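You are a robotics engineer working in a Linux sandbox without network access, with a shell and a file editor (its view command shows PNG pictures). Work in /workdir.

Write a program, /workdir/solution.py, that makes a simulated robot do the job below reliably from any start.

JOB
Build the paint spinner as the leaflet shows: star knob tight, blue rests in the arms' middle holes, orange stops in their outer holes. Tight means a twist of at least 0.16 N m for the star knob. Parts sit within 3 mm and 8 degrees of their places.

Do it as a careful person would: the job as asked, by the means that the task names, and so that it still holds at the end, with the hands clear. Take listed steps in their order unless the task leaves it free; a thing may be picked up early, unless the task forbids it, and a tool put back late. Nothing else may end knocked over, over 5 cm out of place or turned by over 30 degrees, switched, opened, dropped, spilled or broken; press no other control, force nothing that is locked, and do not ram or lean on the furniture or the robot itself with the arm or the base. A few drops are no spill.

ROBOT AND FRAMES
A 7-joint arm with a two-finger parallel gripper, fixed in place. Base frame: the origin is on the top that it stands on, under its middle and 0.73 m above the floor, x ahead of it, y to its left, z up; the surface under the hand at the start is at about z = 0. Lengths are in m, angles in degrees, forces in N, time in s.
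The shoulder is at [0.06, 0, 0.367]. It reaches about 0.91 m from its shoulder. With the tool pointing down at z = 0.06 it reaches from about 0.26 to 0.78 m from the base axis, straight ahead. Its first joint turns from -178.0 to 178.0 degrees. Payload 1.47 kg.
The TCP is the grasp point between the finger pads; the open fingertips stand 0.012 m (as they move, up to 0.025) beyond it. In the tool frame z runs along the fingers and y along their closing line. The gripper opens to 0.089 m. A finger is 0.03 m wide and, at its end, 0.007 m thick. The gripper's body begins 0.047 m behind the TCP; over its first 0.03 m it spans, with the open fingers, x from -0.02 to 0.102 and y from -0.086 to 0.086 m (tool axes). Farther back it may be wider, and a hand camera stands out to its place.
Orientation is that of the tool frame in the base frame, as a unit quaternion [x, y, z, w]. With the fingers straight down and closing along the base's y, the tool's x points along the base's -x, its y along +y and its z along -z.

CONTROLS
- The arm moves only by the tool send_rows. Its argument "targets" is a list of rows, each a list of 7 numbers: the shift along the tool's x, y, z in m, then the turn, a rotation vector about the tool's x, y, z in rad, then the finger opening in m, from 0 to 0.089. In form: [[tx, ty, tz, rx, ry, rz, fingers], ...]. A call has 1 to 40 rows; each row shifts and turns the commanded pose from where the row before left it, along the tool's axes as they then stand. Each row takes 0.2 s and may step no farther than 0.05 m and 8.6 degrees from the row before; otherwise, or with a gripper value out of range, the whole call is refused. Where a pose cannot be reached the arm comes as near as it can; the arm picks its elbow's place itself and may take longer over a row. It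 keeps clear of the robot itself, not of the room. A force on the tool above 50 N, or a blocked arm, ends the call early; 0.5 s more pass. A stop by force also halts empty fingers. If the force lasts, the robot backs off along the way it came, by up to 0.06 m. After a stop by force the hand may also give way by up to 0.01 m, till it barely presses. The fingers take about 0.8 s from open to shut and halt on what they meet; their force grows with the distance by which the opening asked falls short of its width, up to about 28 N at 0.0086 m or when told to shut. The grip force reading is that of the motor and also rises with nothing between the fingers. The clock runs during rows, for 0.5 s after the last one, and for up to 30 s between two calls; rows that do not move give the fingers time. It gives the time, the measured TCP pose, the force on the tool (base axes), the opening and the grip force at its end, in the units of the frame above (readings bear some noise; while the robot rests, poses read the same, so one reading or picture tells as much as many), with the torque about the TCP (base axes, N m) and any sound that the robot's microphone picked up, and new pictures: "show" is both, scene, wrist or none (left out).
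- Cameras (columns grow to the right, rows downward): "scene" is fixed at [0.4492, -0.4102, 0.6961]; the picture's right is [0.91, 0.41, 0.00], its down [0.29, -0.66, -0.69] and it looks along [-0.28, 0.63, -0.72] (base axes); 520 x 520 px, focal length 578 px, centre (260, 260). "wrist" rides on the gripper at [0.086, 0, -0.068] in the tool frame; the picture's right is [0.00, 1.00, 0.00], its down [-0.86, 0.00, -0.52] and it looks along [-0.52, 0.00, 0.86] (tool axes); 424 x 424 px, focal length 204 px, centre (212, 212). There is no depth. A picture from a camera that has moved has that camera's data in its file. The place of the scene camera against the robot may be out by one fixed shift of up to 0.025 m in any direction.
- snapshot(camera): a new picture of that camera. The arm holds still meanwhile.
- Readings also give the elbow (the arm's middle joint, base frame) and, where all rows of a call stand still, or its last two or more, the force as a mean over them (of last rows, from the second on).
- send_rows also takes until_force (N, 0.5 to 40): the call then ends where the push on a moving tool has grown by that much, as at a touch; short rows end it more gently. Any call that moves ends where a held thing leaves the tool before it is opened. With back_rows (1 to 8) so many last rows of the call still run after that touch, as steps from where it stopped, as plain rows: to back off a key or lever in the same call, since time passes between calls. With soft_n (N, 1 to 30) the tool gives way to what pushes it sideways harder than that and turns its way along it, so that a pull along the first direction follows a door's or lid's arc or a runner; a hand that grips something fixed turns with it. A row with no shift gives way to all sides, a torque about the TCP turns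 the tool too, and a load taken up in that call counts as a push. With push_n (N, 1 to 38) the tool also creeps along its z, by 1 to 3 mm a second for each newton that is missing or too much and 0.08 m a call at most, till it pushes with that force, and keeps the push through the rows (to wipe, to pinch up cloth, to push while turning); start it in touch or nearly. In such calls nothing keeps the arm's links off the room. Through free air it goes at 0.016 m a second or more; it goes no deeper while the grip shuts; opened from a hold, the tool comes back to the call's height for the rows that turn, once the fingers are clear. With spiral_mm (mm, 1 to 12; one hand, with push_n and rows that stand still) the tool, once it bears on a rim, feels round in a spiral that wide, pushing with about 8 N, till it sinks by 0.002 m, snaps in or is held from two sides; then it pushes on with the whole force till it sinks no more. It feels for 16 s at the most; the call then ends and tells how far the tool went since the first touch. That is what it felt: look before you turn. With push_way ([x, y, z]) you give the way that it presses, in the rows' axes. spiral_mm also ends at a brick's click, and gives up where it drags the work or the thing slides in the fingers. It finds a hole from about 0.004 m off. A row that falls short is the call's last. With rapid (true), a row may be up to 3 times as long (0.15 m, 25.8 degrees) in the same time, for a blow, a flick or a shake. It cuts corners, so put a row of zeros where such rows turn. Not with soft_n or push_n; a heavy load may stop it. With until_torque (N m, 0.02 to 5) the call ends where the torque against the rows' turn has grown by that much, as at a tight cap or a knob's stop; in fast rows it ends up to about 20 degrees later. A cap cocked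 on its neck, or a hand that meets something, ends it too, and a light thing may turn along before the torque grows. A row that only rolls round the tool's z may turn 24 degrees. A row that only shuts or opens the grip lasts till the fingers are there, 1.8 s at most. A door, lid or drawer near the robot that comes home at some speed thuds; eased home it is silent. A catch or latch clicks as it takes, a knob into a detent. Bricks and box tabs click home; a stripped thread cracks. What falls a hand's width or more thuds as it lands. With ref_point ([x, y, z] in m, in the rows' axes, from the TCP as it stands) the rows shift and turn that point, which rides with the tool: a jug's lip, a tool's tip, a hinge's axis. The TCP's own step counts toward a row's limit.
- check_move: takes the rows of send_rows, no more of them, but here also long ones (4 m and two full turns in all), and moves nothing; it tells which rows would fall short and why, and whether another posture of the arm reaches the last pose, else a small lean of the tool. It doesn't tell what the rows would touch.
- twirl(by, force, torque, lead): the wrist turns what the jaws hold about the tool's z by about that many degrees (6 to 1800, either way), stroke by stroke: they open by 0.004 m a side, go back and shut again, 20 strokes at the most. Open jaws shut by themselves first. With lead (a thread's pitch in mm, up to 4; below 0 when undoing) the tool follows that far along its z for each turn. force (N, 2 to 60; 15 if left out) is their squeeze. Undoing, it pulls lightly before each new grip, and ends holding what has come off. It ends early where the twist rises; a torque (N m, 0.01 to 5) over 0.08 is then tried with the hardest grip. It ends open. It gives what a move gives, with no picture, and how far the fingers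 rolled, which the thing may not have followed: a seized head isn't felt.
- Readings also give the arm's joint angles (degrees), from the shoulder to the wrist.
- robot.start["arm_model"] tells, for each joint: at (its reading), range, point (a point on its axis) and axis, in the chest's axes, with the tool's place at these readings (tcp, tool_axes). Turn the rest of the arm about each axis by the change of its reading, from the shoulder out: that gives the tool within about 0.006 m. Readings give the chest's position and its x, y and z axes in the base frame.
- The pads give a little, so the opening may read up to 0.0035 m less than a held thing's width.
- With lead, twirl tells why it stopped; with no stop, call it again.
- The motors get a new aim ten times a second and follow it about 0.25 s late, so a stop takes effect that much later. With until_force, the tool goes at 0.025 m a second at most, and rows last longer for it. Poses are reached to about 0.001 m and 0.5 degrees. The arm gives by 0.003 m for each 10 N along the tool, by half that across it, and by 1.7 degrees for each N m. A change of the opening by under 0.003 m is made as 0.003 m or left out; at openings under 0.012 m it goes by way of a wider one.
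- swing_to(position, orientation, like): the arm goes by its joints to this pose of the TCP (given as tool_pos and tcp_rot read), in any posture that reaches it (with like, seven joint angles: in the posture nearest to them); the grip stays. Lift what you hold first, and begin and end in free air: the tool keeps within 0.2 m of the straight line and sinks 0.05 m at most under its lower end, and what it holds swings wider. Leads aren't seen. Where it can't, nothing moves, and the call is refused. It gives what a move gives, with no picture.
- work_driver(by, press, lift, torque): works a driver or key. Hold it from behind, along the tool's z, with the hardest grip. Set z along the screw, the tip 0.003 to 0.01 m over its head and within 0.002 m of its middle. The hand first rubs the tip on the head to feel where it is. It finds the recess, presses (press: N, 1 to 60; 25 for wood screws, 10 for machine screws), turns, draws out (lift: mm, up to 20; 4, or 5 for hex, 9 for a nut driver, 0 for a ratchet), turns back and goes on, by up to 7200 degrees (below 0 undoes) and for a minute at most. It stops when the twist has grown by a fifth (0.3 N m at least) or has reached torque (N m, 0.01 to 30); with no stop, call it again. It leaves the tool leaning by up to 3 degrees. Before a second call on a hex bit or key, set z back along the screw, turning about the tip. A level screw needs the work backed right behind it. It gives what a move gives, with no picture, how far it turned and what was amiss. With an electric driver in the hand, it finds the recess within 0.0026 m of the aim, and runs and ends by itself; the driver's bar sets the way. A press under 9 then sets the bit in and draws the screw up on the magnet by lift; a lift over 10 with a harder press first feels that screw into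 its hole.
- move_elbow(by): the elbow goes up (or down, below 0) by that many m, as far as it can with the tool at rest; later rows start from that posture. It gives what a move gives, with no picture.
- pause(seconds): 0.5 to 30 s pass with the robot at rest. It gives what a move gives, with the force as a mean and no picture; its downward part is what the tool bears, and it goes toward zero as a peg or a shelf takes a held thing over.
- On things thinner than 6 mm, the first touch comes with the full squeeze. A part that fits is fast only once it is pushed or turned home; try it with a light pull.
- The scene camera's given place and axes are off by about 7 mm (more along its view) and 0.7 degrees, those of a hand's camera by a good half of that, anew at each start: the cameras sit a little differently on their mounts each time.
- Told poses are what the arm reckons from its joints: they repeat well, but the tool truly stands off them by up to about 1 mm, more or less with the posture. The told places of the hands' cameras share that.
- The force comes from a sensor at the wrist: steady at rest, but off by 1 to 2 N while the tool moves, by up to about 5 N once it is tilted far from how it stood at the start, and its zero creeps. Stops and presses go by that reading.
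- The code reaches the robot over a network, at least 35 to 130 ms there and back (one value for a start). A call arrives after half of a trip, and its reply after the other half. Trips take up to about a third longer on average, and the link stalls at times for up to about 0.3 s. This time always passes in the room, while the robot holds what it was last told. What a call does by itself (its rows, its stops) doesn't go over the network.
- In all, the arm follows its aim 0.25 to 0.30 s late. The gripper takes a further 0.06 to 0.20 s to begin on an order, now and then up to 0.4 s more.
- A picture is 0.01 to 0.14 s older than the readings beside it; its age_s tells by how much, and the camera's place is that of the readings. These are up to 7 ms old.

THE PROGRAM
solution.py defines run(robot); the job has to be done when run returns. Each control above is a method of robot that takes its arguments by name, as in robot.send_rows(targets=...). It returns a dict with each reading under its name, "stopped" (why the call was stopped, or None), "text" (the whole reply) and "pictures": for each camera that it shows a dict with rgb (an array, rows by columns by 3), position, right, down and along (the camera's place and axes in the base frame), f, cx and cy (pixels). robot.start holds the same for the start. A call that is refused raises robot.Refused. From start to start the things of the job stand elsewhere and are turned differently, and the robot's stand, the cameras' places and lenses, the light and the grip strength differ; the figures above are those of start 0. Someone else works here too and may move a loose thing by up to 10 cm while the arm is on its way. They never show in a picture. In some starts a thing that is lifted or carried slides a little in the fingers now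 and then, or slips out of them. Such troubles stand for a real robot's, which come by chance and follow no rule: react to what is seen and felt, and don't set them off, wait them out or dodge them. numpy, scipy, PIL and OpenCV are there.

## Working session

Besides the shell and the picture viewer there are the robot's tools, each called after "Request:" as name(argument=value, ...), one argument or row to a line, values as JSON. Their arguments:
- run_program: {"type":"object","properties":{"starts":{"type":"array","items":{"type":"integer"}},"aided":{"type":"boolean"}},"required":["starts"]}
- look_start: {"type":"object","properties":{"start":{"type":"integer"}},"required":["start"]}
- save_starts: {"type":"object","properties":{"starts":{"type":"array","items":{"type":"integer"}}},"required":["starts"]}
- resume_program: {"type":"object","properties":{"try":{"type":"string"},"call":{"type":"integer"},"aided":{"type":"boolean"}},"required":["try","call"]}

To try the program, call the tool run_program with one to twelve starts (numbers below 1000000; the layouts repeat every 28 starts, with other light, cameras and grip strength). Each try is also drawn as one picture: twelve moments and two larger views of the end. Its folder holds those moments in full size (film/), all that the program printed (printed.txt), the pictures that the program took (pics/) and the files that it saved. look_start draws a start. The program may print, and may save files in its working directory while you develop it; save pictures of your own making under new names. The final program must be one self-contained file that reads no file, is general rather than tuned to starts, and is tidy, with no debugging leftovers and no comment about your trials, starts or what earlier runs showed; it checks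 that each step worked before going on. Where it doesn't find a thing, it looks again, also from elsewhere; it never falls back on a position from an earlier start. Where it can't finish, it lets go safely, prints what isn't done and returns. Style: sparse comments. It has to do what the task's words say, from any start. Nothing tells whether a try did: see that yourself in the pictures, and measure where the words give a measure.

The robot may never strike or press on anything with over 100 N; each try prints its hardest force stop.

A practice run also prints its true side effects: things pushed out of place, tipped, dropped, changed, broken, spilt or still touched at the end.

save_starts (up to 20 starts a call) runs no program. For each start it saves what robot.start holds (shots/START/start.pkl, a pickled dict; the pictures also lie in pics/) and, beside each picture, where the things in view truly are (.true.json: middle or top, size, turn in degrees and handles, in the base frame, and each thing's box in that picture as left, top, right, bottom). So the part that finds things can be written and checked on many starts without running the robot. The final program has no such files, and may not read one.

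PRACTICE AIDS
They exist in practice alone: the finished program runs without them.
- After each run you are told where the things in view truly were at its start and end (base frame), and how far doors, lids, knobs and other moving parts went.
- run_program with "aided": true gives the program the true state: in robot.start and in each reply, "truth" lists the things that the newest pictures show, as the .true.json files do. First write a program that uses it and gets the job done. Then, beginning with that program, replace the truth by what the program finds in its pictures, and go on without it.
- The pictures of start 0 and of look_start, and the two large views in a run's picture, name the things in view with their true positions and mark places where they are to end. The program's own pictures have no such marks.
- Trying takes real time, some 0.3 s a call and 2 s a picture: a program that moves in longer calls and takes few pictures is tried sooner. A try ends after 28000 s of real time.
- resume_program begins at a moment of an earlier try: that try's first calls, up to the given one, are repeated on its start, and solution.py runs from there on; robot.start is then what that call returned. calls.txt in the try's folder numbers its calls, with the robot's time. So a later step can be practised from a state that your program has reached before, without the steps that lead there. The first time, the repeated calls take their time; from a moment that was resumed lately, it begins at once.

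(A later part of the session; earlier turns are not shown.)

```bash
cd /workdir && ls runs/039_start60 runs/039_start60/pics | head -30; ls runs/039_start60/pics | wc -l; sed -n 1,5p runs/039_start60/calls.txt | cut -c1-220; cat dev/mk.sh; cat dev/hook.py
```

```text
runs/039_start60:
calls.txt
film
film.png
pics
printed.txt
solution.py

runs/039_start60/pics:
000_scene.json
000_scene.png
000_wrist.json
000_wrist.png
003_wrist.json
003_wrist.png
006_wrist.json
006_wrist.png
008_wrist.json
008_wrist.png
010_wrist.json
010_wrist.png
012_wrist.json
012_wrist.png
015_wrist.json
015_wrist.png
017_wrist.json
017_wrist.png
021_wrist.json
021_wrist.png
024_wrist.json
420
1 0.8 s send_rows
2 4.4 s swing_to
3 4.5 s snapshot
4 6.8 s swing_to
5 6.9 s snapshot
#!/bin/bash
# dev build: mk.sh [extra python line]
cd /workdir; cat src/*.py dev/hook.py > solution.py; echo "$1" >> solution.py; python3 -c "import ast;ast.parse(open('solution.py').read())"


# ================================================================ development only
import pickle, time, copy, os
np.set_printoptions(precision=1, suppress=True, linewidth=200)
KIND={'spinner foot':FOOT,'thrust bearing':BEARING,'spinner hub':HUB,'spinner arm':ARM,'star knob':KNOB,'blue canvas rest':REST,'orange canvas stop':STOP,'spinner parts board':PARTS_BOARD,'peg board':PEG_BOARD}
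SHAPES={s.name:s for s in KIND.values()}
Shape.__reduce__=lambda s:(SHAPES.get,(s.name,))
_print=print; LOG=None
def note(*a): QUIET or _print(*a,file=LOG,flush=True)
QUIET=False
def print(*a,**k):
    _print(*a,flush=True)
    if LOG: note('>>>',*a)
class Proxy:
    def __init__(s,robot):
        s.r=robot; s.start=robot.start; s.Refused=robot.Refused; s.n=0; s.log=[]; s.truth=robot.start.get('truth') or []; s.t=0
    def __getattr__(s,name):
        f=getattr(s.r,name)
        def call(**k):
            s.n+=1
            try: r=f(**k)
            except s.Refused as e:
                note('   REFUSED',s.n,name,str(e)[:150]); s.log.append((name,k,str(e))); raise
            if name=='snapshot': s.truth=r.get('truth') or []
            s.t=r.get('time_s',s.t)
            keep=dict(r)
            if r.get('pictures'): keep['pictures']={c:{**p,'rgb':cv2.imencode('.png',p['rgb'])[1]} for c,p in r['pictures'].items()}
            s.log.append((name,k,keep))
            if r.get('stopped') and (VERBOSE or 'changed by as much' not in r['stopped']): note('   stop',s.n,name,r['stopped'][:50],r.get('contact_force'),r.get('tool_pos'))
            if name=='twirl': note('   twirl',r['tool_pos'],r['width'],r['text'].split('chest axes')[1].split('\n',1)[-1].replace('\n','; ')[:200])
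            return r
        return call
VERBOSE=False
def tilt_of(T): return np.arccos(np.clip(T[..., 2, 2], -1, 1))
def err(b,th,T=None):
    T=th.T if T is None else T
    m=carry(T,th.shape.middle[None])[0]
    c=[t for t in b.robot.truth if KIND.get(t['name']) is th.shape]
    if not c: return f'at {m*1000} tilt {np.degrees(tilt_of(T)):.0f}'
    t=min(c,key=lambda t:norm(np.array(t['centre'])-m))
    out=f"err {(m-t['centre'])*1000} tilt {np.degrees(tilt_of(T)):.0f}/{t['tilt']}"
    if th.shape in (ARM,HUB): out+=f" yaw {wrap(np.degrees(bearing_of(T[:3,0]))-t['yaw'],360/th.shape.turns):.1f}"
    return out+f" true {np.array(t['centre'])*1000}"
def say(b,*a): note(f'[{b.robot.n} {b.robot.t:.0f}s]',*a)
def after(cls,name,tell):
    f=getattr(cls,name)
    def g(self,*a,**k):
        r=f(self,*a,**k); tell(self,r,*a,**k); return r
    setattr(cls,name,g)
def hold_text(b):
    T=b.arm.T; g=b.grip
    return f"tool az {np.degrees(bearing_of(T[:3,0])):.0f} lean {np.degrees(np.arcsin(T[2,0])):.0f} side {np.degrees(np.arcsin(T[2,1])):.0f} grip {g[:3,3]*1000} pitch {np.degrees(np.arctan2(g[0,2],-g[2,2])):.1f} w {b.arm.opening}"
after(Builder,'take_stock',lambda b,r:say(b,'stock',{s.name[:6]:len(b.all(s)) for s in STOCK if len(b.all(s))!=STOCK[s]},'leaflet',len(b.leaflet),'cloths',len(b.cloths)))
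after(Bench,'learn_camera',lambda b,r,*a:say(b,'camera',(inverse(CAMERA)@b.mount)[:3,3]*1000,np.degrees(turn_of(inverse(CAMERA)@b.mount))))
after(Bench,'identify',lambda b,r,th,v:say(b,' identify',th.shape.name,len(v),f'{r[1]:.2f}',err(b,th,r[0])))
after(Bench,'confirm',lambda b,r,th:say(b,' confirm',err(b,th)))
after(Bench,'follow_spinner',lambda b,r,v,s:say(b,' spinner',len(v),r,'|'.join(err(b,t).split(' true')[0] for t in [b.foot]+(b.mounted(ARM) or b.mounted(HUB)))))
after(Builder,'grasp',lambda b,r,th,*a:say(b,' grasp',th.shape.name,hold_text(b)))
after(Builder,'measure_grip',lambda b,r,v:say(b,' in hand',f'{agreement(b.held.shape,b.held.T,[v],b.blockers(b.held)):.2f}',err(b,b.held).split(' true')[0],hold_text(b)))
after(Builder,'lower',lambda b,r,seat,off:say(b,' lower',r,f'{b.height_over(seat)*1000:.1f}',b.arm.reply['contact_force'],off*1000))
after(Builder,'find_on_seat',lambda b,r,th,seat,v,*a:(r is not None or th in b.things) and say(b,' seat',th.shape.name,None if r is None else round(r*1000,1),f'{agreement(th.shape,th.T,v,b.blockers(th)):.2f}',err(b,th)))
after(Builder,'slide_foot',lambda b,r,s:r and say(b,' slid',s*1000,round(np.degrees(b.cross)),err(b,b.foot)))
after(Builder,'turn_rotor',lambda b,r,a:r and say(b,' turned rotor',round(np.degrees(a)),b.arm.reply['contact_force'],err(b,b.mounted(HUB)[0])))
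after(Builder,'bring_out',lambda b,r,th,g:say(b,' brought out',th.shape.name))
after(Builder,'inspect',lambda b,r:say(b,'inspected',len(b.mounted(REST)),len(b.mounted(STOP))))
after(Builder,'put_down',lambda b,r,*a:say(b,' put down',hold_text(b)))
after(Builder,'turn_over',lambda b,r,th:say(b,' turned over',b.arm.reply['contact_force'],hold_text(b)))
after(Builder,'mount_part',lambda b,r,th:say(b,'MOUNTED',th.shape.name))
STATE=('mount','balance','things','leaflet','cloths','held','grip','surveys','cross','calibrated','stocked','tight')
STATES={}
_step=Builder.step
def step(b):
    STATES[b.robot.n]=pickle.dumps({k:(None if getattr(b,k) is UNSEEN else [(t.shape.name,t.T,b.things.index(t.base) if t.base else None,t.home,t.tries,t.sure) for t in b.things] if k=='things' else [(s.T,s.half,s.round) for s in getattr(b,k)] if k in('leaflet','cloths') else getattr(b,k)) for k in STATE if k!='held'})
    if b.robot.n>STOP_AT: raise KeyboardInterrupt
    return _step(b)
Builder.step=step
def restore(b,blob):
    d=pickle.loads(blob); b.calibrated=d.get('surveyed',False)
    for k,v in d.items():
        if k=='things':
            b.things=[Thing(SHAPES[n],T) for n,T,*_ in v]
            for t,(n,T,base,home,tries,*sure) in zip(b.things,v): t.base,t.home,t.tries,t.sure=None if base is None else b.things[base],home,tries,(sure or [True])[0]
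        elif k in('leaflet','cloths'): setattr(b,k,UNSEEN if v is None else [Solid(*s) for s in v])
        else: setattr(b,k,v)
DROPS={}; RNG=np.random.default_rng(1)
_hover=Builder.hover
def drop(b):
    name=b.held.shape.name
    access=b.seat_access(b.held,b.grip[None],-0.0005)
    if cheapest(0,access) is not None:
        access.cost+=RNG.uniform(0,30,access.cost.shape)*(name in SCATTER)
        route=b.arm.route(access.q[access.best(0)],0.025) or b.arm.route(access.q[access.best(0)],0.012)
        if route:
            path=np.concatenate([np.linspace(p,q,int(5+100*norm(tool_pose(p[None])[0,:3,3]-tool_pose(q[None])[0,:3,3]))) for p,q in zip([b.arm.q]+route,route)]); k=int(RNG.uniform(DROP_FROM,1)*(len(path)-1))
            b.arm.travel(path[k]); rest=tool_pose(path[-1:])[0][:3,3]-b.arm.T[:3,3]
            goal=shifted(b.arm.T,unit(rest)*min(norm(rest),0.06))@pose(turn=RNG.normal(size=3)*(0.1,0.05,0.1))
            b.arm.order=min(OPEN,b.arm.opening+0.012); b.arm.line(goal,0.02); say(b,'DROPPED',name,b.arm.T[:3,3]*1000)
            b.arm.line(shifted(b.arm.T,Z*0.03)); b.arm.fingers(0)
            raise Trouble('test drop')
SCATTER=(); DROP_FROM=0.1
def hover(b):
    name=b.held.shape.name
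    if DROPS.get(name,0)>0 and RNG.random()<0.7+0.3*(STOCK[b.held.shape]==1):
        DROPS[name]-=1; drop(b)
    return _hover(b)
Builder.hover=hover
RESUME=TWEAK=None; STOP_AT=1000; SEED=0
def run(robot):
    global LOG; LOG=open('log.txt','w')
    p=Proxy(robot); global RNG; RNG=np.random.default_rng(int(robot.start['pictures']['wrist']['rgb'].sum()) if robot.start.get('pictures') else SEED)
    if RESUME:
        old=pickle.load(open(f'/workdir/runs/{RESUME[0]}/rec.pkl','rb'))
        last=[r for n,k,r in old['log'][:RESUME[1]] if isinstance(r,dict) and 'tool_pos' in r][-1]
        p.start={**last,'pictures':old['start']['pictures']}; p.n=RESUME[1]; p.log=old['log'][:p.n]
    b=Builder(p)
    if RESUME: restore(b,old['states'][RESUME[1]]); b.arm.order=b.arm.opening
    if TWEAK: TWEAK(b)
    try: b.build()
    except KeyboardInterrupt: pass
    finally:
        pickle.dump(dict(start=dict(p.start),log=p.log,states=STATES),open('rec.pkl','wb'))
        print('END calls',p.n,'pictures',sum(n=='snapshot' for n,_,_ in p.log))
_seen=set(); _say=print
def print(*a,**k):
    if a and a[0] in _seen: return note('>>>',*a)
    _seen.add(a[0] if a else 0); _say(*a)
```

```bash
cd /workdir && cp -r src src_039 && cp solution.py solution_039.py && dev/mk.sh "STOP_AT=520" && cat dev/lg.sh dev/brief.sh
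```

```text
#!/bin/bash
# lg.sh run from to : log lines between call numbers
awk -v a=$2 -v b=$3 '{ if (match($0,/^\[[0-9]+/)) n=substr($0,2,RLENGTH-1)+0; if (n>=a && n<=b) print }' /workdir/runs/$1/log.txt | sed 's/ \+/ /g; s/tilt 0\/0//g; s/\[ /[/g; s/ \]/]/g; s/Trying again/TA/' | cut -c1-${4:-170} | uniq
#!/bin/bash
# brief.sh run : the notable lines
grep -E "DROPPED|>>>|MOUNTED|stock|put down|brought|turned|slid|REFUSED|stop " /workdir/runs/$1/log.txt | grep -v "test drop" | grep -vE "^\[[0-9]+ [0-9]+s\]  (identify|grasp|seat)" | sed -E 's/ +/ /g; s/Trying again/TA/; s/ (tool az|leaflet|err).*//; s/^\[([0-9]+) [0-9]+s\]/\1/; s/MOUNTED/M/; s/blue rest/rest/; s/orange stop/stop/; s/star knob/knob/; s/>>> //; s/REFUSED [0-9]+/REFUSED/' | cut -c1-${2:-90} | uniq -c | sed -E 's/^ +1 //; s/^ +([0-9]+) /\1x /' | tr '\n' ';'; echo
```

Request:
run_program(
  starts=[60],
  aided=true,
)

```text
start 60: the program ran to its end; ended at 719 s after 524 calls; force stops 0; side effects: none; picture: runs/040_start60/film.png
truly, at the start (base frame, m): spinner foot middle [0.226, 0.184, 0.043], turned -45.0 degrees; thrust bearing middle [0.045, 0.26, 0.013], turned -45.0 degrees; spinner hub middle [0.129, 0.335, 0.024], turned 7.0 degrees; spinner arm middle [0.019, 0.412, 0.015], turned 45.0 degrees; spinner arm middle [0.059, 0.373, 0.015], turned 45.0 degrees; blue canvas rest middle [0.339, -0.098, 0.017], turned 175.0 degrees; blue canvas rest middle [0.387, -0.05, 0.017], turned 50.0 degrees; blue canvas rest middle [0.462, 0.029, 0.012], turned -126.0 degrees; blue canvas rest middle [0.397, 0.086, 0.027], turned -45.0 degrees; orange canvas stop middle [0.331, -0.051, 0.034], turned -45.0 degrees; orange canvas stop middle [0.365, -0.017, 0.034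], turned -45.0 degrees; orange canvas stop middle [0.399, 0.017, 0.034], turned -45.0 degrees; orange canvas stop middle [0.417, 0.117, 0.024], turned -60.0 degrees; star knob middle [0.195, 0.399, 0.02], turned -170.0 degrees; peg board middle [0.364, 0.018, 0.011], turned -45.0 degrees; red tea towel middle [0.56, -0.097, 0.019], its own corners [[0.561, -0.046, 0.001], [0.475, -0.085, 0.024], [0.479, -0.14, 0.003], [0.655, -0.185, 0.001]], 33% lying open
truly, at the end (base frame, m): spinner foot middle [0.252, 0.211, 0.043], turned -46.0 degrees; thrust bearing middle [0.252, 0.211, 0.031], turned -91.0 degrees; spinner hub middle [0.252, 0.211, 0.052], turned -53.0 degrees; spinner arm middle [0.253, 0.211, 0.065], turned 36.0 degrees; spinner arm middle [0.112, 0.364, 0.015], turned 75.0 degrees; blue canvas rest middle [0.339, -0.098, 0.017], turned 175.0 degrees; blue canvas rest middle [0.387, -0.05, 0.017], turned 50.0 degrees; blue canvas rest middle [0.462, 0.029, 0.012], turned -126.0 degrees; blue canvas rest middle [0.397, 0.086, 0.027], turned -45.0 degrees; orange canvas stop middle [0.331, -0.051, 0.034], turned -45.0 degrees; orange canvas stop middle [0.365, -0.017, 0.034], turned -45.0 degrees; orange canvas stop middle [0.399, 0.017, 0.034], turned -45.0 degrees; orange canvas stop middle [0.417, 0.117, 0.024], turned -60.0 degrees; star knob middle [0.195, 0.399, 0.02], turned -170.0 degrees; spinner parts board middle [0.067, 0.364, 0.004], turned -45.0 degrees; yellow t-shirt middle [-0.054, 0.575, 0.031], its own corners (two of the hem, then the upper outer ends) [[-0.084, 0.589, 0.009], [-0.071, 0.566, 0.001], [-0.073, 0.472, 0.001], [-0.002, 0.664, 0.002]], the middle of its top edge [-0.011, 0.556, 0.002], 21% lying open
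Trying again: the arm does not go in
END calls 524 pictures 57
```

```bash
cd /workdir && dev/lg.sh 040_start60 0 600 200
```

```text
[22 47s] identify arm 3 0.42 err [11.8 14.2 3.9] tilt 180/0 yaw -0.2 true [19. 412. 15.]
[28 64s] identify arm 3 0.39 err [20.8 19.7 -3.5] tilt 180/180 yaw -0.6 true [59. 373. 15.]
[32 78s] identify foot 2 0.42 err [-0.6 -1.7 0.6]  true [226. 184. 43.]
[32 78s] camera [-2.1 -1.8 13.3] [0.2 0.1 -0.]
[32 78s] stock {} leaflet 5 cloths 6
[36 96s] spinner 2 True err [0. -0.3 0.5] 
[40 100s] confirm err [0.2 -0.8 0.7]  true [226. 184. 43.]
[47 111s] grasp foot tool az 135 lean -0 side -0 grip [0.1 0. 72.9] pitch -0.2 w 0.012
[52 124s] slid [27.2 27.2 0.] 0 err [25.7 26.2 0.7]  true [226. 184. 43.]
[56 129s] spinner 2 True err [0.7 -0.9 0.9] 
[60 134s] identify bearing 2 0.67 err [-0.2 -0.5 0.1]  true [45. 260. 13.]
[64 137s] confirm err [-0. -1. 0.]  true [45. 260. 13.]
[69 145s] grasp bearing tool az 94 lean 0 side 0 grip [-5.5 0. 26.5] pitch -0.0 w 0.0332
[76 153s] in hand 0.74 err [-1.3 -1.1 -0.9] tilt 1/0 tool az 45 lean -0 side -0 grip [-6.3 0.2 27.1] pitch 0.9 w 0.0332
[76 153s] spinner 1 True err [0. -1. 0.6] 
[106 188s] lower False 44.1 [0.1, -0.4, -0.2] [0. -0. 0.]
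[112 194s] in hand 0.67 err [-0.5 -0.8 0.1] tilt 4/4 tool az 45 lean 1 side 0 grip [-6.5 0.3 26.7] pitch 4.3 w 0.0332
[112 194s] spinner 1 True err [0.5 -0.8 0.6] 
[122 210s] lower True -0.5 [-0.7, -3.2, 0.4] [0. -0. 0.]
[129 220s] spinner 2 True err [0.2 -1.2 0.9] 
[129 220s] seat bearing 0.0 0.60 err [0.1 -0.5 1.]  true [252. 211. 31.]
[129 220s] MOUNTED bearing
[133 226s] identify hub 2 0.57 err [-0.1 0.6 0.6]  yaw -0.1 true [129. 335. 24.]
[137 230s] confirm err [0.1 1. 1.7]  yaw -0.0 true [129. 335. 24.]
[145 240s] grasp hub tool az 82 lean -0 side -0 grip [-0. -0. 26.7] pitch -0.0 w 0.056
[151 247s] in hand 0.64 err [1.1 0.4 1.5]  yaw 0.0 tool az 45 lean 0 side 0 grip [0. 0.1 27.3] pitch -0.1 w 0.056
[151 247s] spinner 1 True err [0.1 -1.1 0.6] 
[161 264s] lower True 0.7 [0.6, 0.6, 0.0] [0. -0. 0.]
[168 274s] spinner 2 True err [0.4 -0.6 0.6] 
[168 274s] seat hub 0.3 0.60 err [0.4 0.1 0.4]  yaw 0.4 true [252. 210. 52.]
[168 274s] MOUNTED hub
[172 279s] identify arm 2 0.77 err [0.4 0.1 0.7]  yaw 0.1 true [19. 412. 15.]
[176 284s] confirm err [0.5 0. 0.4]  yaw -0.0 true [19. 412. 15.]
[183 294s] grasp arm tool az 45 lean 0 side -0 grip [44.6 0. 27.2] pitch -0.0 w 0.0281
[189 301s] in hand 0.68 err [-0.2 -0.5 0.2]  yaw 0.4 tool az 59 lean 0 side -0 grip [44.8 0.1 26.7] pitch 0.1 w 0.0281
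[189 301s] spinner 1 True err [0.2 -1. 0.6] |err [-0.2 0.3 0.2]  yaw 1.5
[197 314s] lower True -0.6 [0.3, -0.2, 0.7] [0. -0. 0.]
[204 323s] spinner 2 True err [0.7 -1. 0.5] |err [0.4 0.3 0.2] tilt 1/0 yaw 1.1
[204 323s] seat arm 0.0 0.66 err [0.4 0.4 0.5]  yaw -0.4 true [252. 210. 65.]
[204 323s] MOUNTED arm
[208 329s] identify arm 2 0.53 err [21.2 20.5 0.3] tilt 180/180 yaw -0.0 true [59. 373. 15.]
[212 333s] confirm err [20.8 20.5 0.6] tilt 180/180 yaw 0.2 true [59. 373. 15.]
[220 343s] grasp arm tool az 45 lean 0 side -0 grip [45.1 0. 13.1] pitch 180.0 w 0.0281
[226 350s] in hand 0.54 err [25.3 -14.9 -0.2] tilt 180/179 yaw -0.3 tool az -29 lean -0 side -0 grip [45.1 0.2 13.2] pitch 179.9 w 0.0281
[226 350s] spinner 1 True err [0.1 -0.6 0.5] |err [-0.1 0.5 0.3]  yaw -0.3
[230 356s] lower False 27.8 [0.0, 0.2, 0.1] [-0. 0. 0.]
[236 362s] in hand 0.54 err [25.8 -14.7 0.2] tilt 180/179 yaw -0.4 tool az -29 lean 0 side 0 grip [45.1 0.2 13.2] pitch 179.9 w 0.0281
[236 362s] spinner 1 True err [0.3 -0.7 0.7] |err [0. 0.4 0.6]  yaw -0.5
[238 366s] lower False 27.6 [0.0, 0.4, 0.0] [-0. 0. 0.]
[244 372s] in hand 0.54 err [25.5 -14.9 1.1] tilt 180/180 yaw -0.4 tool az -29 lean -0 side -0 grip [45. 0.2 13.1] pitch 179.7 w 0.0281
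[244 372s] spinner 1 True err [0.5 -0.9 0.8] |err [0.2 0.3 0.7]  yaw -0.5
[250 379s] lower False 27.5 [-0.2, 0.2, 0.3] [-1.6 0.9 0.]
[256 385s] in hand 0.54 err [26.2 -14.3 0.4] tilt 180/180 yaw -0.3 tool az -29 lean -0 side -0 grip [45. 0.1 13.1] pitch 179.7 w 0.0281
[256 385s] spinner 1 True err [0.2 -0.8 0.5] |err [0.1 0.3 0.3]  yaw -0.4
[259 390s] lower False 27.8 [-0.3, 0.3, -0.3] [1.6 -0.9 -0.]
[265 396s] in hand 0.54 err [26.1 -15.1 0.] tilt 180/180 yaw -0.4 tool az -29 lean -0 side -0 grip [45. 0.2 12.9] pitch 179.5 w 0.0281
[265 396s] spinner 1 True err [0.4 -0.9 0.6] |err [-0. 0.3 0.5]  yaw -0.5
[271 403s] lower False 27.5 [-0.2, 0.3, -0.5] [-0.9 -1.6 0.]
[277 409s] in hand 0.53 err [26.1 -14.4 1.] tilt 180/179 yaw 0.3 tool az -30 lean -0 side -0 grip [45. 0.2 12.6] pitch 179.2 w 0.0281
[277 409s] spinner 1 True err [0.4 -0.5 0.7] |err [0.1 0.6 0.5]  yaw -0.4
[283 417s] lower False 27.9 [0.0, 0.1, -0.2] [0.9 1.6 0.]
>>> TA: the arm does not go in
[293 432s] put down tool az 75 lean -1 side -0 grip [45. 0.2 12.6] pitch 179.2 w 0.0364
[297 436s] identify arm 2 0.63 err [1.9 2.2 0.5] tilt 180/0 yaw -0.0 true [81. 347. 15.]
[301 444s] confirm err [0.9 1.1 1.2] tilt 180/0 yaw 0.3 true [81. 347. 15.]
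[305 451s] grasp arm tool az 63 lean -8 side 0 grip [58.7 -0. 7.4] pitch 172.0 w 0.0281
[312 459s] in hand 0.44 err [0.7 -0.8 0.8] tilt 179/1 yaw 0.3 tool az -30 lean -8 side -0 grip [57.5 0.3 7.8] pitch 171.6 w 0.0281
[312 459s] spinner 1 True err [0.3 -0.4 0.8] |err [0.1 0.6 0.5]  yaw -0.4
[342 495s] lower False 5.8 [-0.2, 0.0, 1.0] [-0. 0. 0.]
[348 502s] in hand 0.47 err [-0.1 0. 0.6] tilt 179/1 yaw -0.4 tool az -29 lean -8 side 0 grip [56.6 0.3 7.] pitch 170.3 w 0.0281
[348 502s] spinner 1 True err [0.1 -0.9 0.4] |err [-0.1 -0.7 0.2]  yaw -0.3
[376 536s] lower False 5.7 [-0.2, 0.2, 0.7] [-0. 0. 0.]
[382 542s] in hand 0.45 err [-0.5 -0.6 0.1] tilt 178/2 yaw -0.3 tool az -34 lean -10 side -0 grip [56. 0.3 5.2] pitch 168.3 w 0.0281
[382 542s] spinner 1 True err [0.3 -0.4 0.9] |err [0.3 -0.1 0.7]  yaw -0.2
[408 575s] lower False 10.0 [-0.4, -0.3, -0.1] [-1.5 1. 0.]
[414 581s] in hand 0.39 err [-0.1 -0.8 1.3] tilt 174/5 yaw -0.4 tool az -39 lean -11 side -0 grip [54.4 0.5 0.1] pitch 163.0 w 0.0281
[414 581s] spinner 1 True err [0.3 -0.7 1.] |err [0.2 0.2 0.8]  yaw 0.3
[444 618s] lower False 5.7 [-0.7, 0.3, -0.2] [1.4 -1.1 -0.]
[450 624s] in hand 0.44 err [0.1 -0.2 0.7] tilt 179/1 yaw -0.3 tool az -37 lean -17 side 0 grip [53.4 0.3 -0.7] pitch 161.5 w 0.0281
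[450 624s] spinner 1 True err [0.5 -0.3 0.8] |err [0.6 0.4 0.5]  yaw 0.3
[477 658s] lower False 5.5 [-0.1, 0.5, 0.7] [-1.1 -1.4 0.]
[483 665s] in hand 0.44 err [0.1 -0.6 0.4] tilt 178/2 yaw 0.3 tool az -43 lean -18 side -0 grip [52.7 0.3 -2.1] pitch 159.9 w 0.0281
[483 665s] spinner 1 True err [0.3 -0.4 0.9] |err [0.1 0.4 0.7]  yaw 0.3
[513 702s] lower False 5.5 [-0.7, -0.3, 0.7] [1.2 1.3 0.]
>>> TA: the arm does not go in
[524 719s] put down tool az 75 lean -20 side 0 grip [52.7 0.3 -2.1] pitch 159.9 w 0.0364
>>> END calls 524 pictures 57
```

View /workdir/runs/040_start60/film.png

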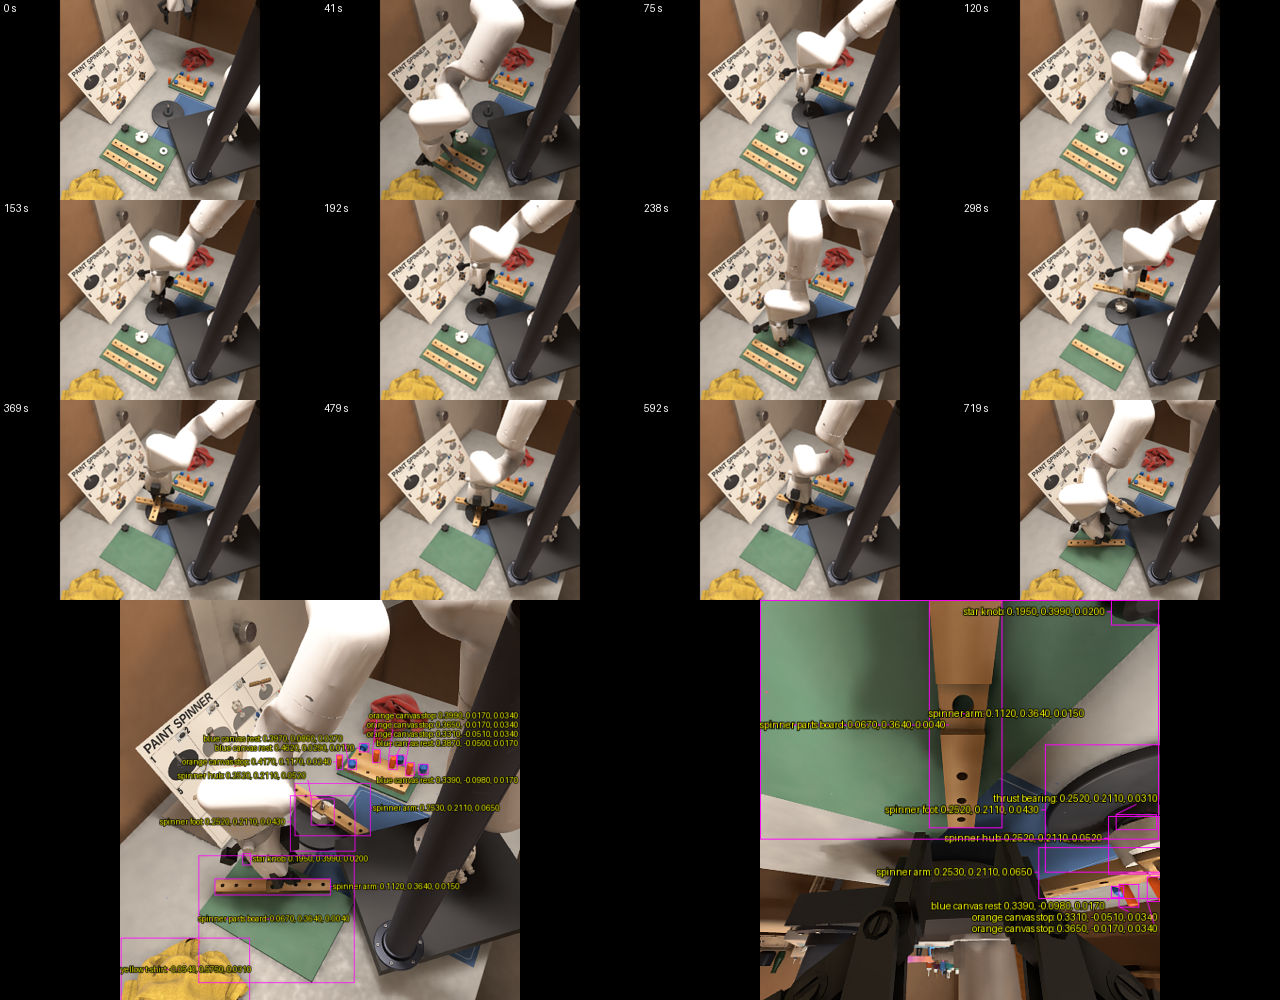

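```bash
cd /workdir && cat src/e_find.py
```

```text
# ---------------------------------------------------------------- finding things

CELL = 0.0025


class Plan:
    """Several views laid over each other on level planes, as seen from above."""

    def __init__(self, views, blockers, low=(-0.4, -0.9), high=(0.95, 0.9)):
        self.views, self.low = views, np.array(low)
        self.size = tuple(np.int32((np.array(high) - low) / CELL))
        self.weights, self.likes = [], {}
        for view in views:
            side, eye = len(view.fine), view.camera[:3, 3]
            uv = np.mgrid[1.5:side:4, 1.5:side:4].T
            rays = np.dstack([(uv - view.centre) / view.f, np.ones(uv.shape[:2])]) @ view.camera[:3, :3].T
            depth = (eye[2] - 0.015) / np.maximum(-rays[..., 2], 1e-3)
            seen = view.sees(eye + rays * depth[..., None], blockers) & (unit(rays)[..., 2] < -0.5)
            weight = cv2.erode(np.float32(seen / depth * unit(rays)[..., 2] ** 2), np.ones((3, 3)))
            self.weights.append(cv2.resize(weight, (side, side)))

    def spread(self, view, image, z):
        to_camera = inverse(view.camera)[:3] @ [[CELL, 0, self.low[0]], [0, CELL, self.low[1]], [0, 0, z], [0, 0, 1]]
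        lens = np.array([[view.f, 0, view.centre[0]], [0, view.f, view.centre[1]], [0, 0, 1]])
        return cv2.warpPerspective(image, lens @ to_camera, self.size, flags=cv2.INTER_LINEAR | cv2.WARP_INVERSE_MAP)

    def mean(self, layers, z):
        """The weighted mean of one flattened layer per view, zero where nothing is seen, and where that is."""
        weights = [self.spread(view, weight, z) for view, weight in zip(self.views, self.weights)]
        total = sum(weights) + 0.2
        return sum(weight * layer for weight, layer in zip(weights, layers)) / total, 1 - 0.2 / total

    def colour(self, colour, z):
        if colour not in self.likes:
            self.likes[colour] = [np.float32(likeness(colour, view.fine)) for view in self.views]
        return self.mean([self.spread(view, like, z) for view, like in zip(self.views, self.likes[colour])], z)

    def edges(self, z):
        return self.mean([edge_directions(self.spread(view, view.fine, z)) for view in self.views], z)[0]

    def place(self, row, column, z):
        return np.array([self.low[0] + column * CELL, self.low[1] + row * CELL, z])


def edge_directions(rgb):
    """Edges as complex numbers of up to unit size, turned by twice their normal's angle."""
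    across, down, third = cv2.Sobel(rgb, -1, 1, 0), cv2.Sobel(rgb, -1, 0, 1), np.full(3, 1 / 3, np.float32)
    field = (across ** 2 - down ** 2) @ third + 2j * ((across * down) @ third)
    return field / (np.abs(field) + (0.5 * (rgb @ third + 40)) ** 2)


def grid_round(radius):
    span = np.arange(-int(radius / CELL) - 1, int(radius / CELL) + 2) * CELL
    return span + 1j * span[:, None]


def filtered(image, kernel):
    kernel = np.float32(kernel / np.abs(kernel).sum())
    return cv2.filter2D(np.float32(image), -1, kernel, borderType=cv2.BORDER_CONSTANT)


def share(colour_map, patch):
    like, seen = colour_map
    return filtered(like, patch) / (filtered(seen, patch) + 0.05)


def edge_share(edges, outline):
    """How well edge directions agree with an outline that is given in the same way."""
    return sum(filtered(part(edges), part(outline)) * np.abs(part(outline)).sum()
               for part in (np.real, np.imag)) / np.abs(outline).sum()


def bar_responses(shape, plan):
    length, width = shape.points[:, :2].max(0)
    woods = {z: plan.colour("wood", z) for z in ((0.02, 0.05, 0.075) if shape is ARM else (0.02,))}
    green = plan.colour("green", 0.008)
    for (z, wood), yaw in itertools.product(woods.items(), rad(np.arange(0, 180, 4 if shape is ARM else 6))):
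        at = grid_round(shape.radius + 0.02) * np.exp(-1j * yaw)
        beyond = np.maximum(np.abs(at.real) - length, np.abs(at.imag) - width)
        inside, round_it = beyond < 0, np.abs(beyond - 0.011) < 0.007
        if shape is ARM:
            yield filtered(wood[0], inside) - 1.5 * share(wood, round_it), z - 0.005, yaw
            continue
        if shape is PEG_BOARD:
            response = np.minimum(share(wood, beyond < -0.015), 1.5 * share(green, inside & (beyond > -0.013)))
        else:
            response = np.minimum(share(wood, inside) + filtered(green[0], inside), 3 * filtered(green[0], inside))
        yield response - share(green, round_it), shape.height / 2, yaw


def disc_responses(shape, plan):
    radius = 0.0165 if shape is KNOB else shape.radius
    at = grid_round(radius + 0.016)
    heights = {FOOT: (0.01,), HUB: (0.02, 0.03), BEARING: (0.009, 0.017), KNOB: (0.015, 0.028)}
    for z in heights.get(shape, (0.01, 0.024, 0.038)):
        like, round_it = plan.colour(shape.colour, z), np.abs(np.abs(at) - radius - 0.01) < 0.004
        response = share(like, np.abs(at) < 0.9 * radius)
        if shape is KNOB:
            sides = [share(like, round_it & ((at * 1j ** k).real > 0.7 * np.abs(at))) for k in range(4)]
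            response = 5 * (response - (np.max(sides, 0) + np.median(sides, 0)) / 2)
        else:
            response -= share(like, round_it)
        if shape in heights:
            ring = np.exp(-((np.abs(at) - radius) / 0.002) ** 2 + 2j * np.angle(at))
            response = 0.4 * response + edge_share(plan.edges(z), ring)
        yield response, {FOOT: 0.043, HUB: z - 0.006, BEARING: z - 0.004, KNOB: z - 0.005}.get(shape, z), 0.0
    if shape in (HUB, BEARING):  # rolled onto its rim
        edges, half = plan.edges(1.8 * radius), min(shape.height / 2, 0.012)
        for yaw in rad(np.arange(7.5, 180, 15)):
            along, across = np.abs([(at / np.exp(1j * yaw)).real, (at / np.exp(1j * yaw)).imag])
            ends = np.exp(-((along - radius) / 0.002) ** 2) * (across < half)
            faces = np.exp(-((across - half) / 0.002) ** 2) * (along < 0.8 * radius)
            yield edge_share(edges, (ends - faces) * np.exp(2j * yaw)), radius, 0.0


def spots(shape, plan, count):
    """The likeliest places for the middle of a shape, best first."""
    best, where = -1, 0
    for response, z, yaw in (bar_responses if shape.turns == 2 else disc_responses)(shape, plan):
        best, where = np.maximum(best, response), np.where(response > best, z + 1j * yaw, where)
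    found = []
    while len(found) < count and best.max() > 0.15:
        row, column = np.unravel_index(best.argmax(), best.shape)
        found.append((pose(plan.place(row, column, where[row, column].real), Z * where[row, column].imag), best.max()))
        apart = np.maximum(shape.points[:, :2].max(0), 0.02) / CELL
        cv2.ellipse(best, ((float(column), float(row)), 2 * apart, np.degrees(where[row, column].imag)), -1, -1)
    return found


def attitudes(shape, height):
    """The ways a shape may lie, about its middle at that height."""
    if shape is ARM:
        level = [pose(X * x, X * rad(roll))
                 for roll in (0, 30, 90, 150, 180, 210, 270, 330) for x in (-0.012, 0, 0.012)]
        propped = [pose(Z * (0.009 + 0.12 * pitch - height)) @ spin(Y, way * pitch) @ spin(X, rad(roll))
                   for pitch in (0.1, 0.22, 0.36, 0.52) for way in (1, -1) for roll in (0, 90, 180, 270)]
        return np.array(level + propped)
    if shape in GROUNDED:
        return np.array([pose(way / 150, Z * yaw) for way in (0 * X, X, -X, Y, -Y) for yaw in (0, 0.05, -0.05)])
    tilts = {0: 1, 22: 5, 60: 9, 90: 12, 125: 9, 180: 1}
    spins = np.arange(3) * 2 * np.pi / 3 / shape.turns if shape.turns else [0]
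    tipped = [spin(heading(2 * np.pi * k / count), rad(tilt)) for tilt, count in tilts.items() for k in range(count)]
    return np.array([T @ spin(Z, angle) for T in tipped for angle in spins] + [shifted(spin(Z, angle), Z * rise)
                    for rise in (-0.008, 0, 0.008) for angle in np.r_[spins, spins + np.mean(spins) / 2]])


def levelled(shape, T):
    """The pose turned about the shape's middle till its axis is plumb."""
    up = T[:3, 2] * np.sign(T[2, 2])
    return nudged(shape, T, np.r_[0, 0, 0, unit(np.cross(up, Z)) * np.arccos(min(up[2], 1))])


def identify(shape, spot, views, blockers):
    """The pose that the views bear out best, with the shape's middle near a spot, and its agreement."""
    starts = spot @ attitudes(shape, spot[2, 3]) @ pose(-shape.middle)
    distance = min(norm(view.camera[:3, 3] - spot[:3, 3]) for view in views)
    wide = np.clip(1.7 / distance, 4.5, 10)
    belief = stiffness(0.012, 0.01 if shape in GROUNDED else 0.25)
    belief[5, 5] = 0.25 ** -2
    poses = refine(shape, starts, views, blockers, belief, (wide, 0.7 * wide, 4, 3))
    poses = poses[np.argsort(-judge(shape, poses, views, blockers)[1])[:6]]
    shakes = np.r_[np.zeros((1, 6)), np.eye(6)[:3] * 0.003, np.eye(6)[:3] * -0.003]
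    if shape not in GROUNDED:
        shakes = np.r_[shakes, [np.r_[poses[0, :3, 2] * rise, poses[0, :3, 0] * np.pi] for rise in (-0.003, 0, 0.003)]]
    poses = np.concatenate([poses[1:], nudged(shape, poses[0], shakes)])
    poses = refine(shape, poses, views, blockers, belief, (4, 3, 3, 2, 2))
    scores, merits = judge(shape, poses, views, blockers)
    best, score = poses[merits.argmax()], scores[merits.argmax()]
    if shape is BEARING and best[2, 2] < 0:
        best = nudged(shape, best, np.r_[0, 0, 0, best[:3, 0] * np.pi])
    if abs(best[2, 2]) > np.cos(rad(12)):
        level = fit(shape, levelled(shape, best), views, blockers, stiffness(0.005, (1e-3, 1e-3, 0.2)))
        level_score = agreement(shape, level, views, blockers)
        if level_score > score - 0.04:
            best, score = level, level_score
    witnesses = sum(ramp(view.sees(carry(best, shape.points), blockers).mean(), 0.15, 0.4) for view in views)
    return best, score * min(1, witnesses / 2)  # slivers and single views prove little


def raised_features(views):
    """Points above the table, triangulated from the features that the views share."""
    sift, features, points = cv2.SIFT_create(contrastThreshold=0.02), [], []
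    for view in views:
        grey = np.uint8(np.minimum(view.fine.mean(-1), 255))
        keys, marks = sift.detectAndCompute(cv2.resize(grey, None, fx=2, fy=2), None)
        if len(keys) > 10:
            uv = (np.array([key.pt for key in keys]) - 0.5) / 2
            rays = unit(np.c_[(uv - view.centre) / view.f, np.ones(len(uv))]) @ view.camera[:3, :3].T
            features.append((view.camera[:3, 3], rays, unit(np.sqrt(marks))))
    for (eye, rays, marks), (other_eye, other_rays, other_marks) in itertools.combinations(features, 2):
        base = other_eye - eye
        fits = np.abs(unit(np.cross(base, rays)) @ other_rays.T) < 0.02
        kinship = np.where(fits, marks @ other_marks.T, 0)
        i = np.flatnonzero((kinship.argmax(0)[kinship.argmax(1)] == np.arange(len(rays))) & (kinship.max(1) > 0.88))
        a, b = rays[i], other_rays[kinship.argmax(1)[i]]
        cos = (a * b).sum(1)
        along = (a @ base - cos * (b @ base)) / (1 - cos ** 2 + 1e-9)
        at = eye + a * along[:, None]
        points.append(at[(cos < 0.98) & (along > 0.1) & (along < 0.9) & (at[:, 2] > 0.03) & (at[:, 2] < LEAFLET_TOP)])
    return np.concatenate(points + [np.zeros((0, 3))])


def find_leaflet(views, blockers):
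    """The standing leaflet and the wall behind it as solids; empty if it isn't seen."""
    points = raised_features(views)
    if len(points) < 20:
        return []
    backs = heading(rad(np.arange(0, 360, 1.0)))
    depths = backs @ points.T - points[:, 2] / np.tan(LEAFLET_SLOPE)
    votes = np.array([np.convolve(np.histogram(row, 500, (-1, 1))[0], (1, 2, 2, 2, 1), "same") for row in depths])
    way, step = np.unravel_index(votes.argmax(), votes.shape)
    on_sheet = np.abs(depths[way] - (step + 0.5) / 250 + 1) < 0.008
    frame = spin(Z, rad(way)) @ pose(X * np.median(depths[way, on_sheet]))
    side = np.sort(carry(inverse(frame), points[on_sheet])[:, 1])
    side = side[np.abs(side - np.median(side)) < LEAFLET_WIDTH]
    if len(side) < 15 or np.ptp(points[on_sheet, 2]) < 0.1:
        return []
    low = min(side[2] - 0.02, side[-3] - LEAFLET_WIDTH + 0.005)
    high = max(side[-3] + 0.02, side[2] + LEAFLET_WIDTH - 0.005)
    starts = frame @ pose(np.outer(np.arange(low - 0.004, high - LEAFLET_WIDTH + 0.005, 0.004) + LEAFLET_WIDTH / 2, Y))
    belief = stiffness((0.003, 0.002, 0.001), (0.003, 0.003, 0.02))
    poses = refine(LEAFLET, starts, views, blockers, belief, (5, 4, 3, 2))
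    scores = judge(LEAFLET, poses, views, blockers)[0]
    if scores.max() > 0.5:
        frame, (low, high) = poses[scores.argmax()], np.array([-1, 1]) * (LEAFLET_WIDTH / 2 + 0.004)
    solids = [box((-0.01, low, -0.05), (0.31, high, 0.003)).moved(LEANING), box((0.08, low, 0), (0.2, high, 0.13)),
              box((0.15, low, 0), (0.2, high, LEAFLET_TOP))]
    solids += [box((0, -1, 0), (1, 1, 1)).moved(pose((0.2, end, 0), Z * rad(skew)))
               for end, skew in ((low, -10), (high, 10))]
    return [solid.moved(frame) for solid in solids]


def find_cloths(plan):
    """Boxes round the heaps of coloured cloth, level by level."""
    solids = []
    for z in (0.02, 0.05, 0.08):
        cloth = cv2.blur(plan.colour("red", z)[0] + plan.colour("yellow", z)[0], (5, 5))
        heap = cv2.morphologyEx(np.uint8(cloth > 0.6), cv2.MORPH_OPEN, np.ones((9, 9)))
        for contour in cv2.findContours(heap, cv2.RETR_EXTERNAL, cv2.CHAIN_APPROX_SIMPLE)[0]:
            (column, row), size, angle = cv2.minAreaRect(contour)
            if z == 0.02 or any(solid.distance(plan.place(row, column, z - 0.03)) < 0 for solid in solids):
                half = np.r_[np.array(size) * CELL * 0.43, 0.02]
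                solids.append(Solid(pose(plan.place(row, column, z), Z * rad(angle)), half))
    return solids


class Thing:
    """A thing on the table; once it is mounted, `base` is the thing that it rides on."""

    def __init__(self, shape, T, sure=True):
        self.shape, self.T, self.sure = shape, T, sure
        self.home, self.base, self.tries, self.cornered = T, None, 0, 0

    @property
    def middle(self):
        return carry(self.T, self.shape.middle[None])[0]

    @property
    def solids(self):
        return [solid.moved(self.T) for solid in self.shape.solids]


def solids_of(things, *but):
    return [solid for thing in things if thing not in but for solid in thing.solids]


def calibrate(mount, things, views, blockers, reaches):
    """Adjusts the camera's mount and the things' poses together till all views agree."""
    for reach in reaches:
        A, b = np.zeros((6 * len(things) + 6,) * 2), np.zeros(6 * len(things) + 6)
        A[:6, :6] = stiffness((0.002, 0.002, 0.005), 0.006)
        error = inverse(CAMERA) @ mount
        b[:6] = -A[:6, :6] @ np.r_[error[:3, 3], turn_of(error)]
        for k, thing in enumerate(things, 1):
            own, others = np.r_[6 * k:6 * k + 6], blockers + solids_of(things, thing)
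            A[np.ix_(own, own)] += stiffness(0.004, 0.03)
            if thing.shape in GROUNDED:
                ground = np.array([0, 0, 0.0005 ** -2, 0.002 ** -2, 0.002 ** -2, 0])
                A[own, own] += ground
                b[own] += ground * np.r_[-thing.T[:3, 3], np.cross(thing.T[:3, 2], Z)]
            for view in views:
                match, camera = Match(thing.shape, thing.T[None], view, others, reach), view.camera
                borne, due = match.weight @ match.support, match.weight.sum()
                if borne > 0.35 * due:
                    J = np.c_[-match.slope @ camera[:3, :3],
                              np.cross(match.slope, match.points - camera[:3, 3]) @ camera[:3, :3],
                              match.slope, np.cross(match.points - thing.middle, match.slope)]
                    weighted, both = J.T * match.trust(0.6 * reach) / reach ** 2, np.r_[:6, own]
                    A[np.ix_(both, both)] += weighted @ J
                    b[both] += weighted @ match.offset
        steps = 1.2 * np.linalg.solve(A, b).reshape(-1, 6)
        mount[:] = mount @ pose(steps[0, :3], steps[0, 3:])
        for thing, step in zip(things, steps[1:]):
            thing.T = nudged(thing.shape, thing.T, step)


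def clearest(views, point, blockers):
    probes = point + np.r_[np.eye(3), -np.eye(3)] * 0.012
    return sorted(views, key=lambda view: -view.sees(probes, blockers).mean() / norm(view.camera[:3, 3] - point))[:4]


def discover(shape, plan, known, blockers, count, refuted=()):
    """Up to so many new things of a shape in the plan's views, best first; refuted ones count against their places."""
    found, best = [], 0
    likely = count + sum(thing.shape is shape for thing in [*known, *refuted]) + 3
    for rank, (T, response) in enumerate(spots(shape, plan, likely + 7)):
        if rank >= likely and sum(score > 0.45 for _, score, _ in found) >= count:
            break
        doubt = 0.6 ** sum(thing.shape is shape and norm(thing.middle - T[:3, 3]) < 0.025 for thing in refuted)
        taken = crowded(Thing(shape, shifted(T, Z * 0.004) @ pose(-shape.middle)), known)
        in_reach = norm(T[:3, 3] - SHOULDER) < 0.87 and STAND[1].distance(T[:3, 3]) > 0.01
        if in_reach and not taken and (len(found) < count or response > 0.5 * best):
            T, score = identify(shape, T, clearest(plan.views, T[:3, 3], blockers), blockers + solids_of(known))
            if score > 0.22 and -0.01 < Thing(shape, T).middle[2] < 0.13:
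                found.append((doubt * (response + score), doubt * score, Thing(shape, T, score > 0.35)))
                best = max(best, doubt * response)
    new = []
    for _, _, thing in sorted(found, key=lambda entry: -entry[0]):
        if len(new) < count and not crowded(thing, known + new):
            new.append(thing)
    return new


def crowded(thing, things):
    """Whether another thing takes up the room that this one would need."""
    boards = (PARTS_BOARD, PEG_BOARD)
    if thing.shape in boards:
        return any(solid.distance(thing.middle) < 0.04 for solid in solids_of(t for t in things if t.shape in boards))
    core = carry(thing.T, thing.shape.middle + np.outer((0, 0.08, -0.08) if thing.shape is ARM else (0,), X))
    gaps = [solid.distance(core) + (0.003 if other.shape in boards else -0.003)
            for other in things for solid in other.solids]
    return np.median(np.min(gaps, 0, initial=1)) < 0
```

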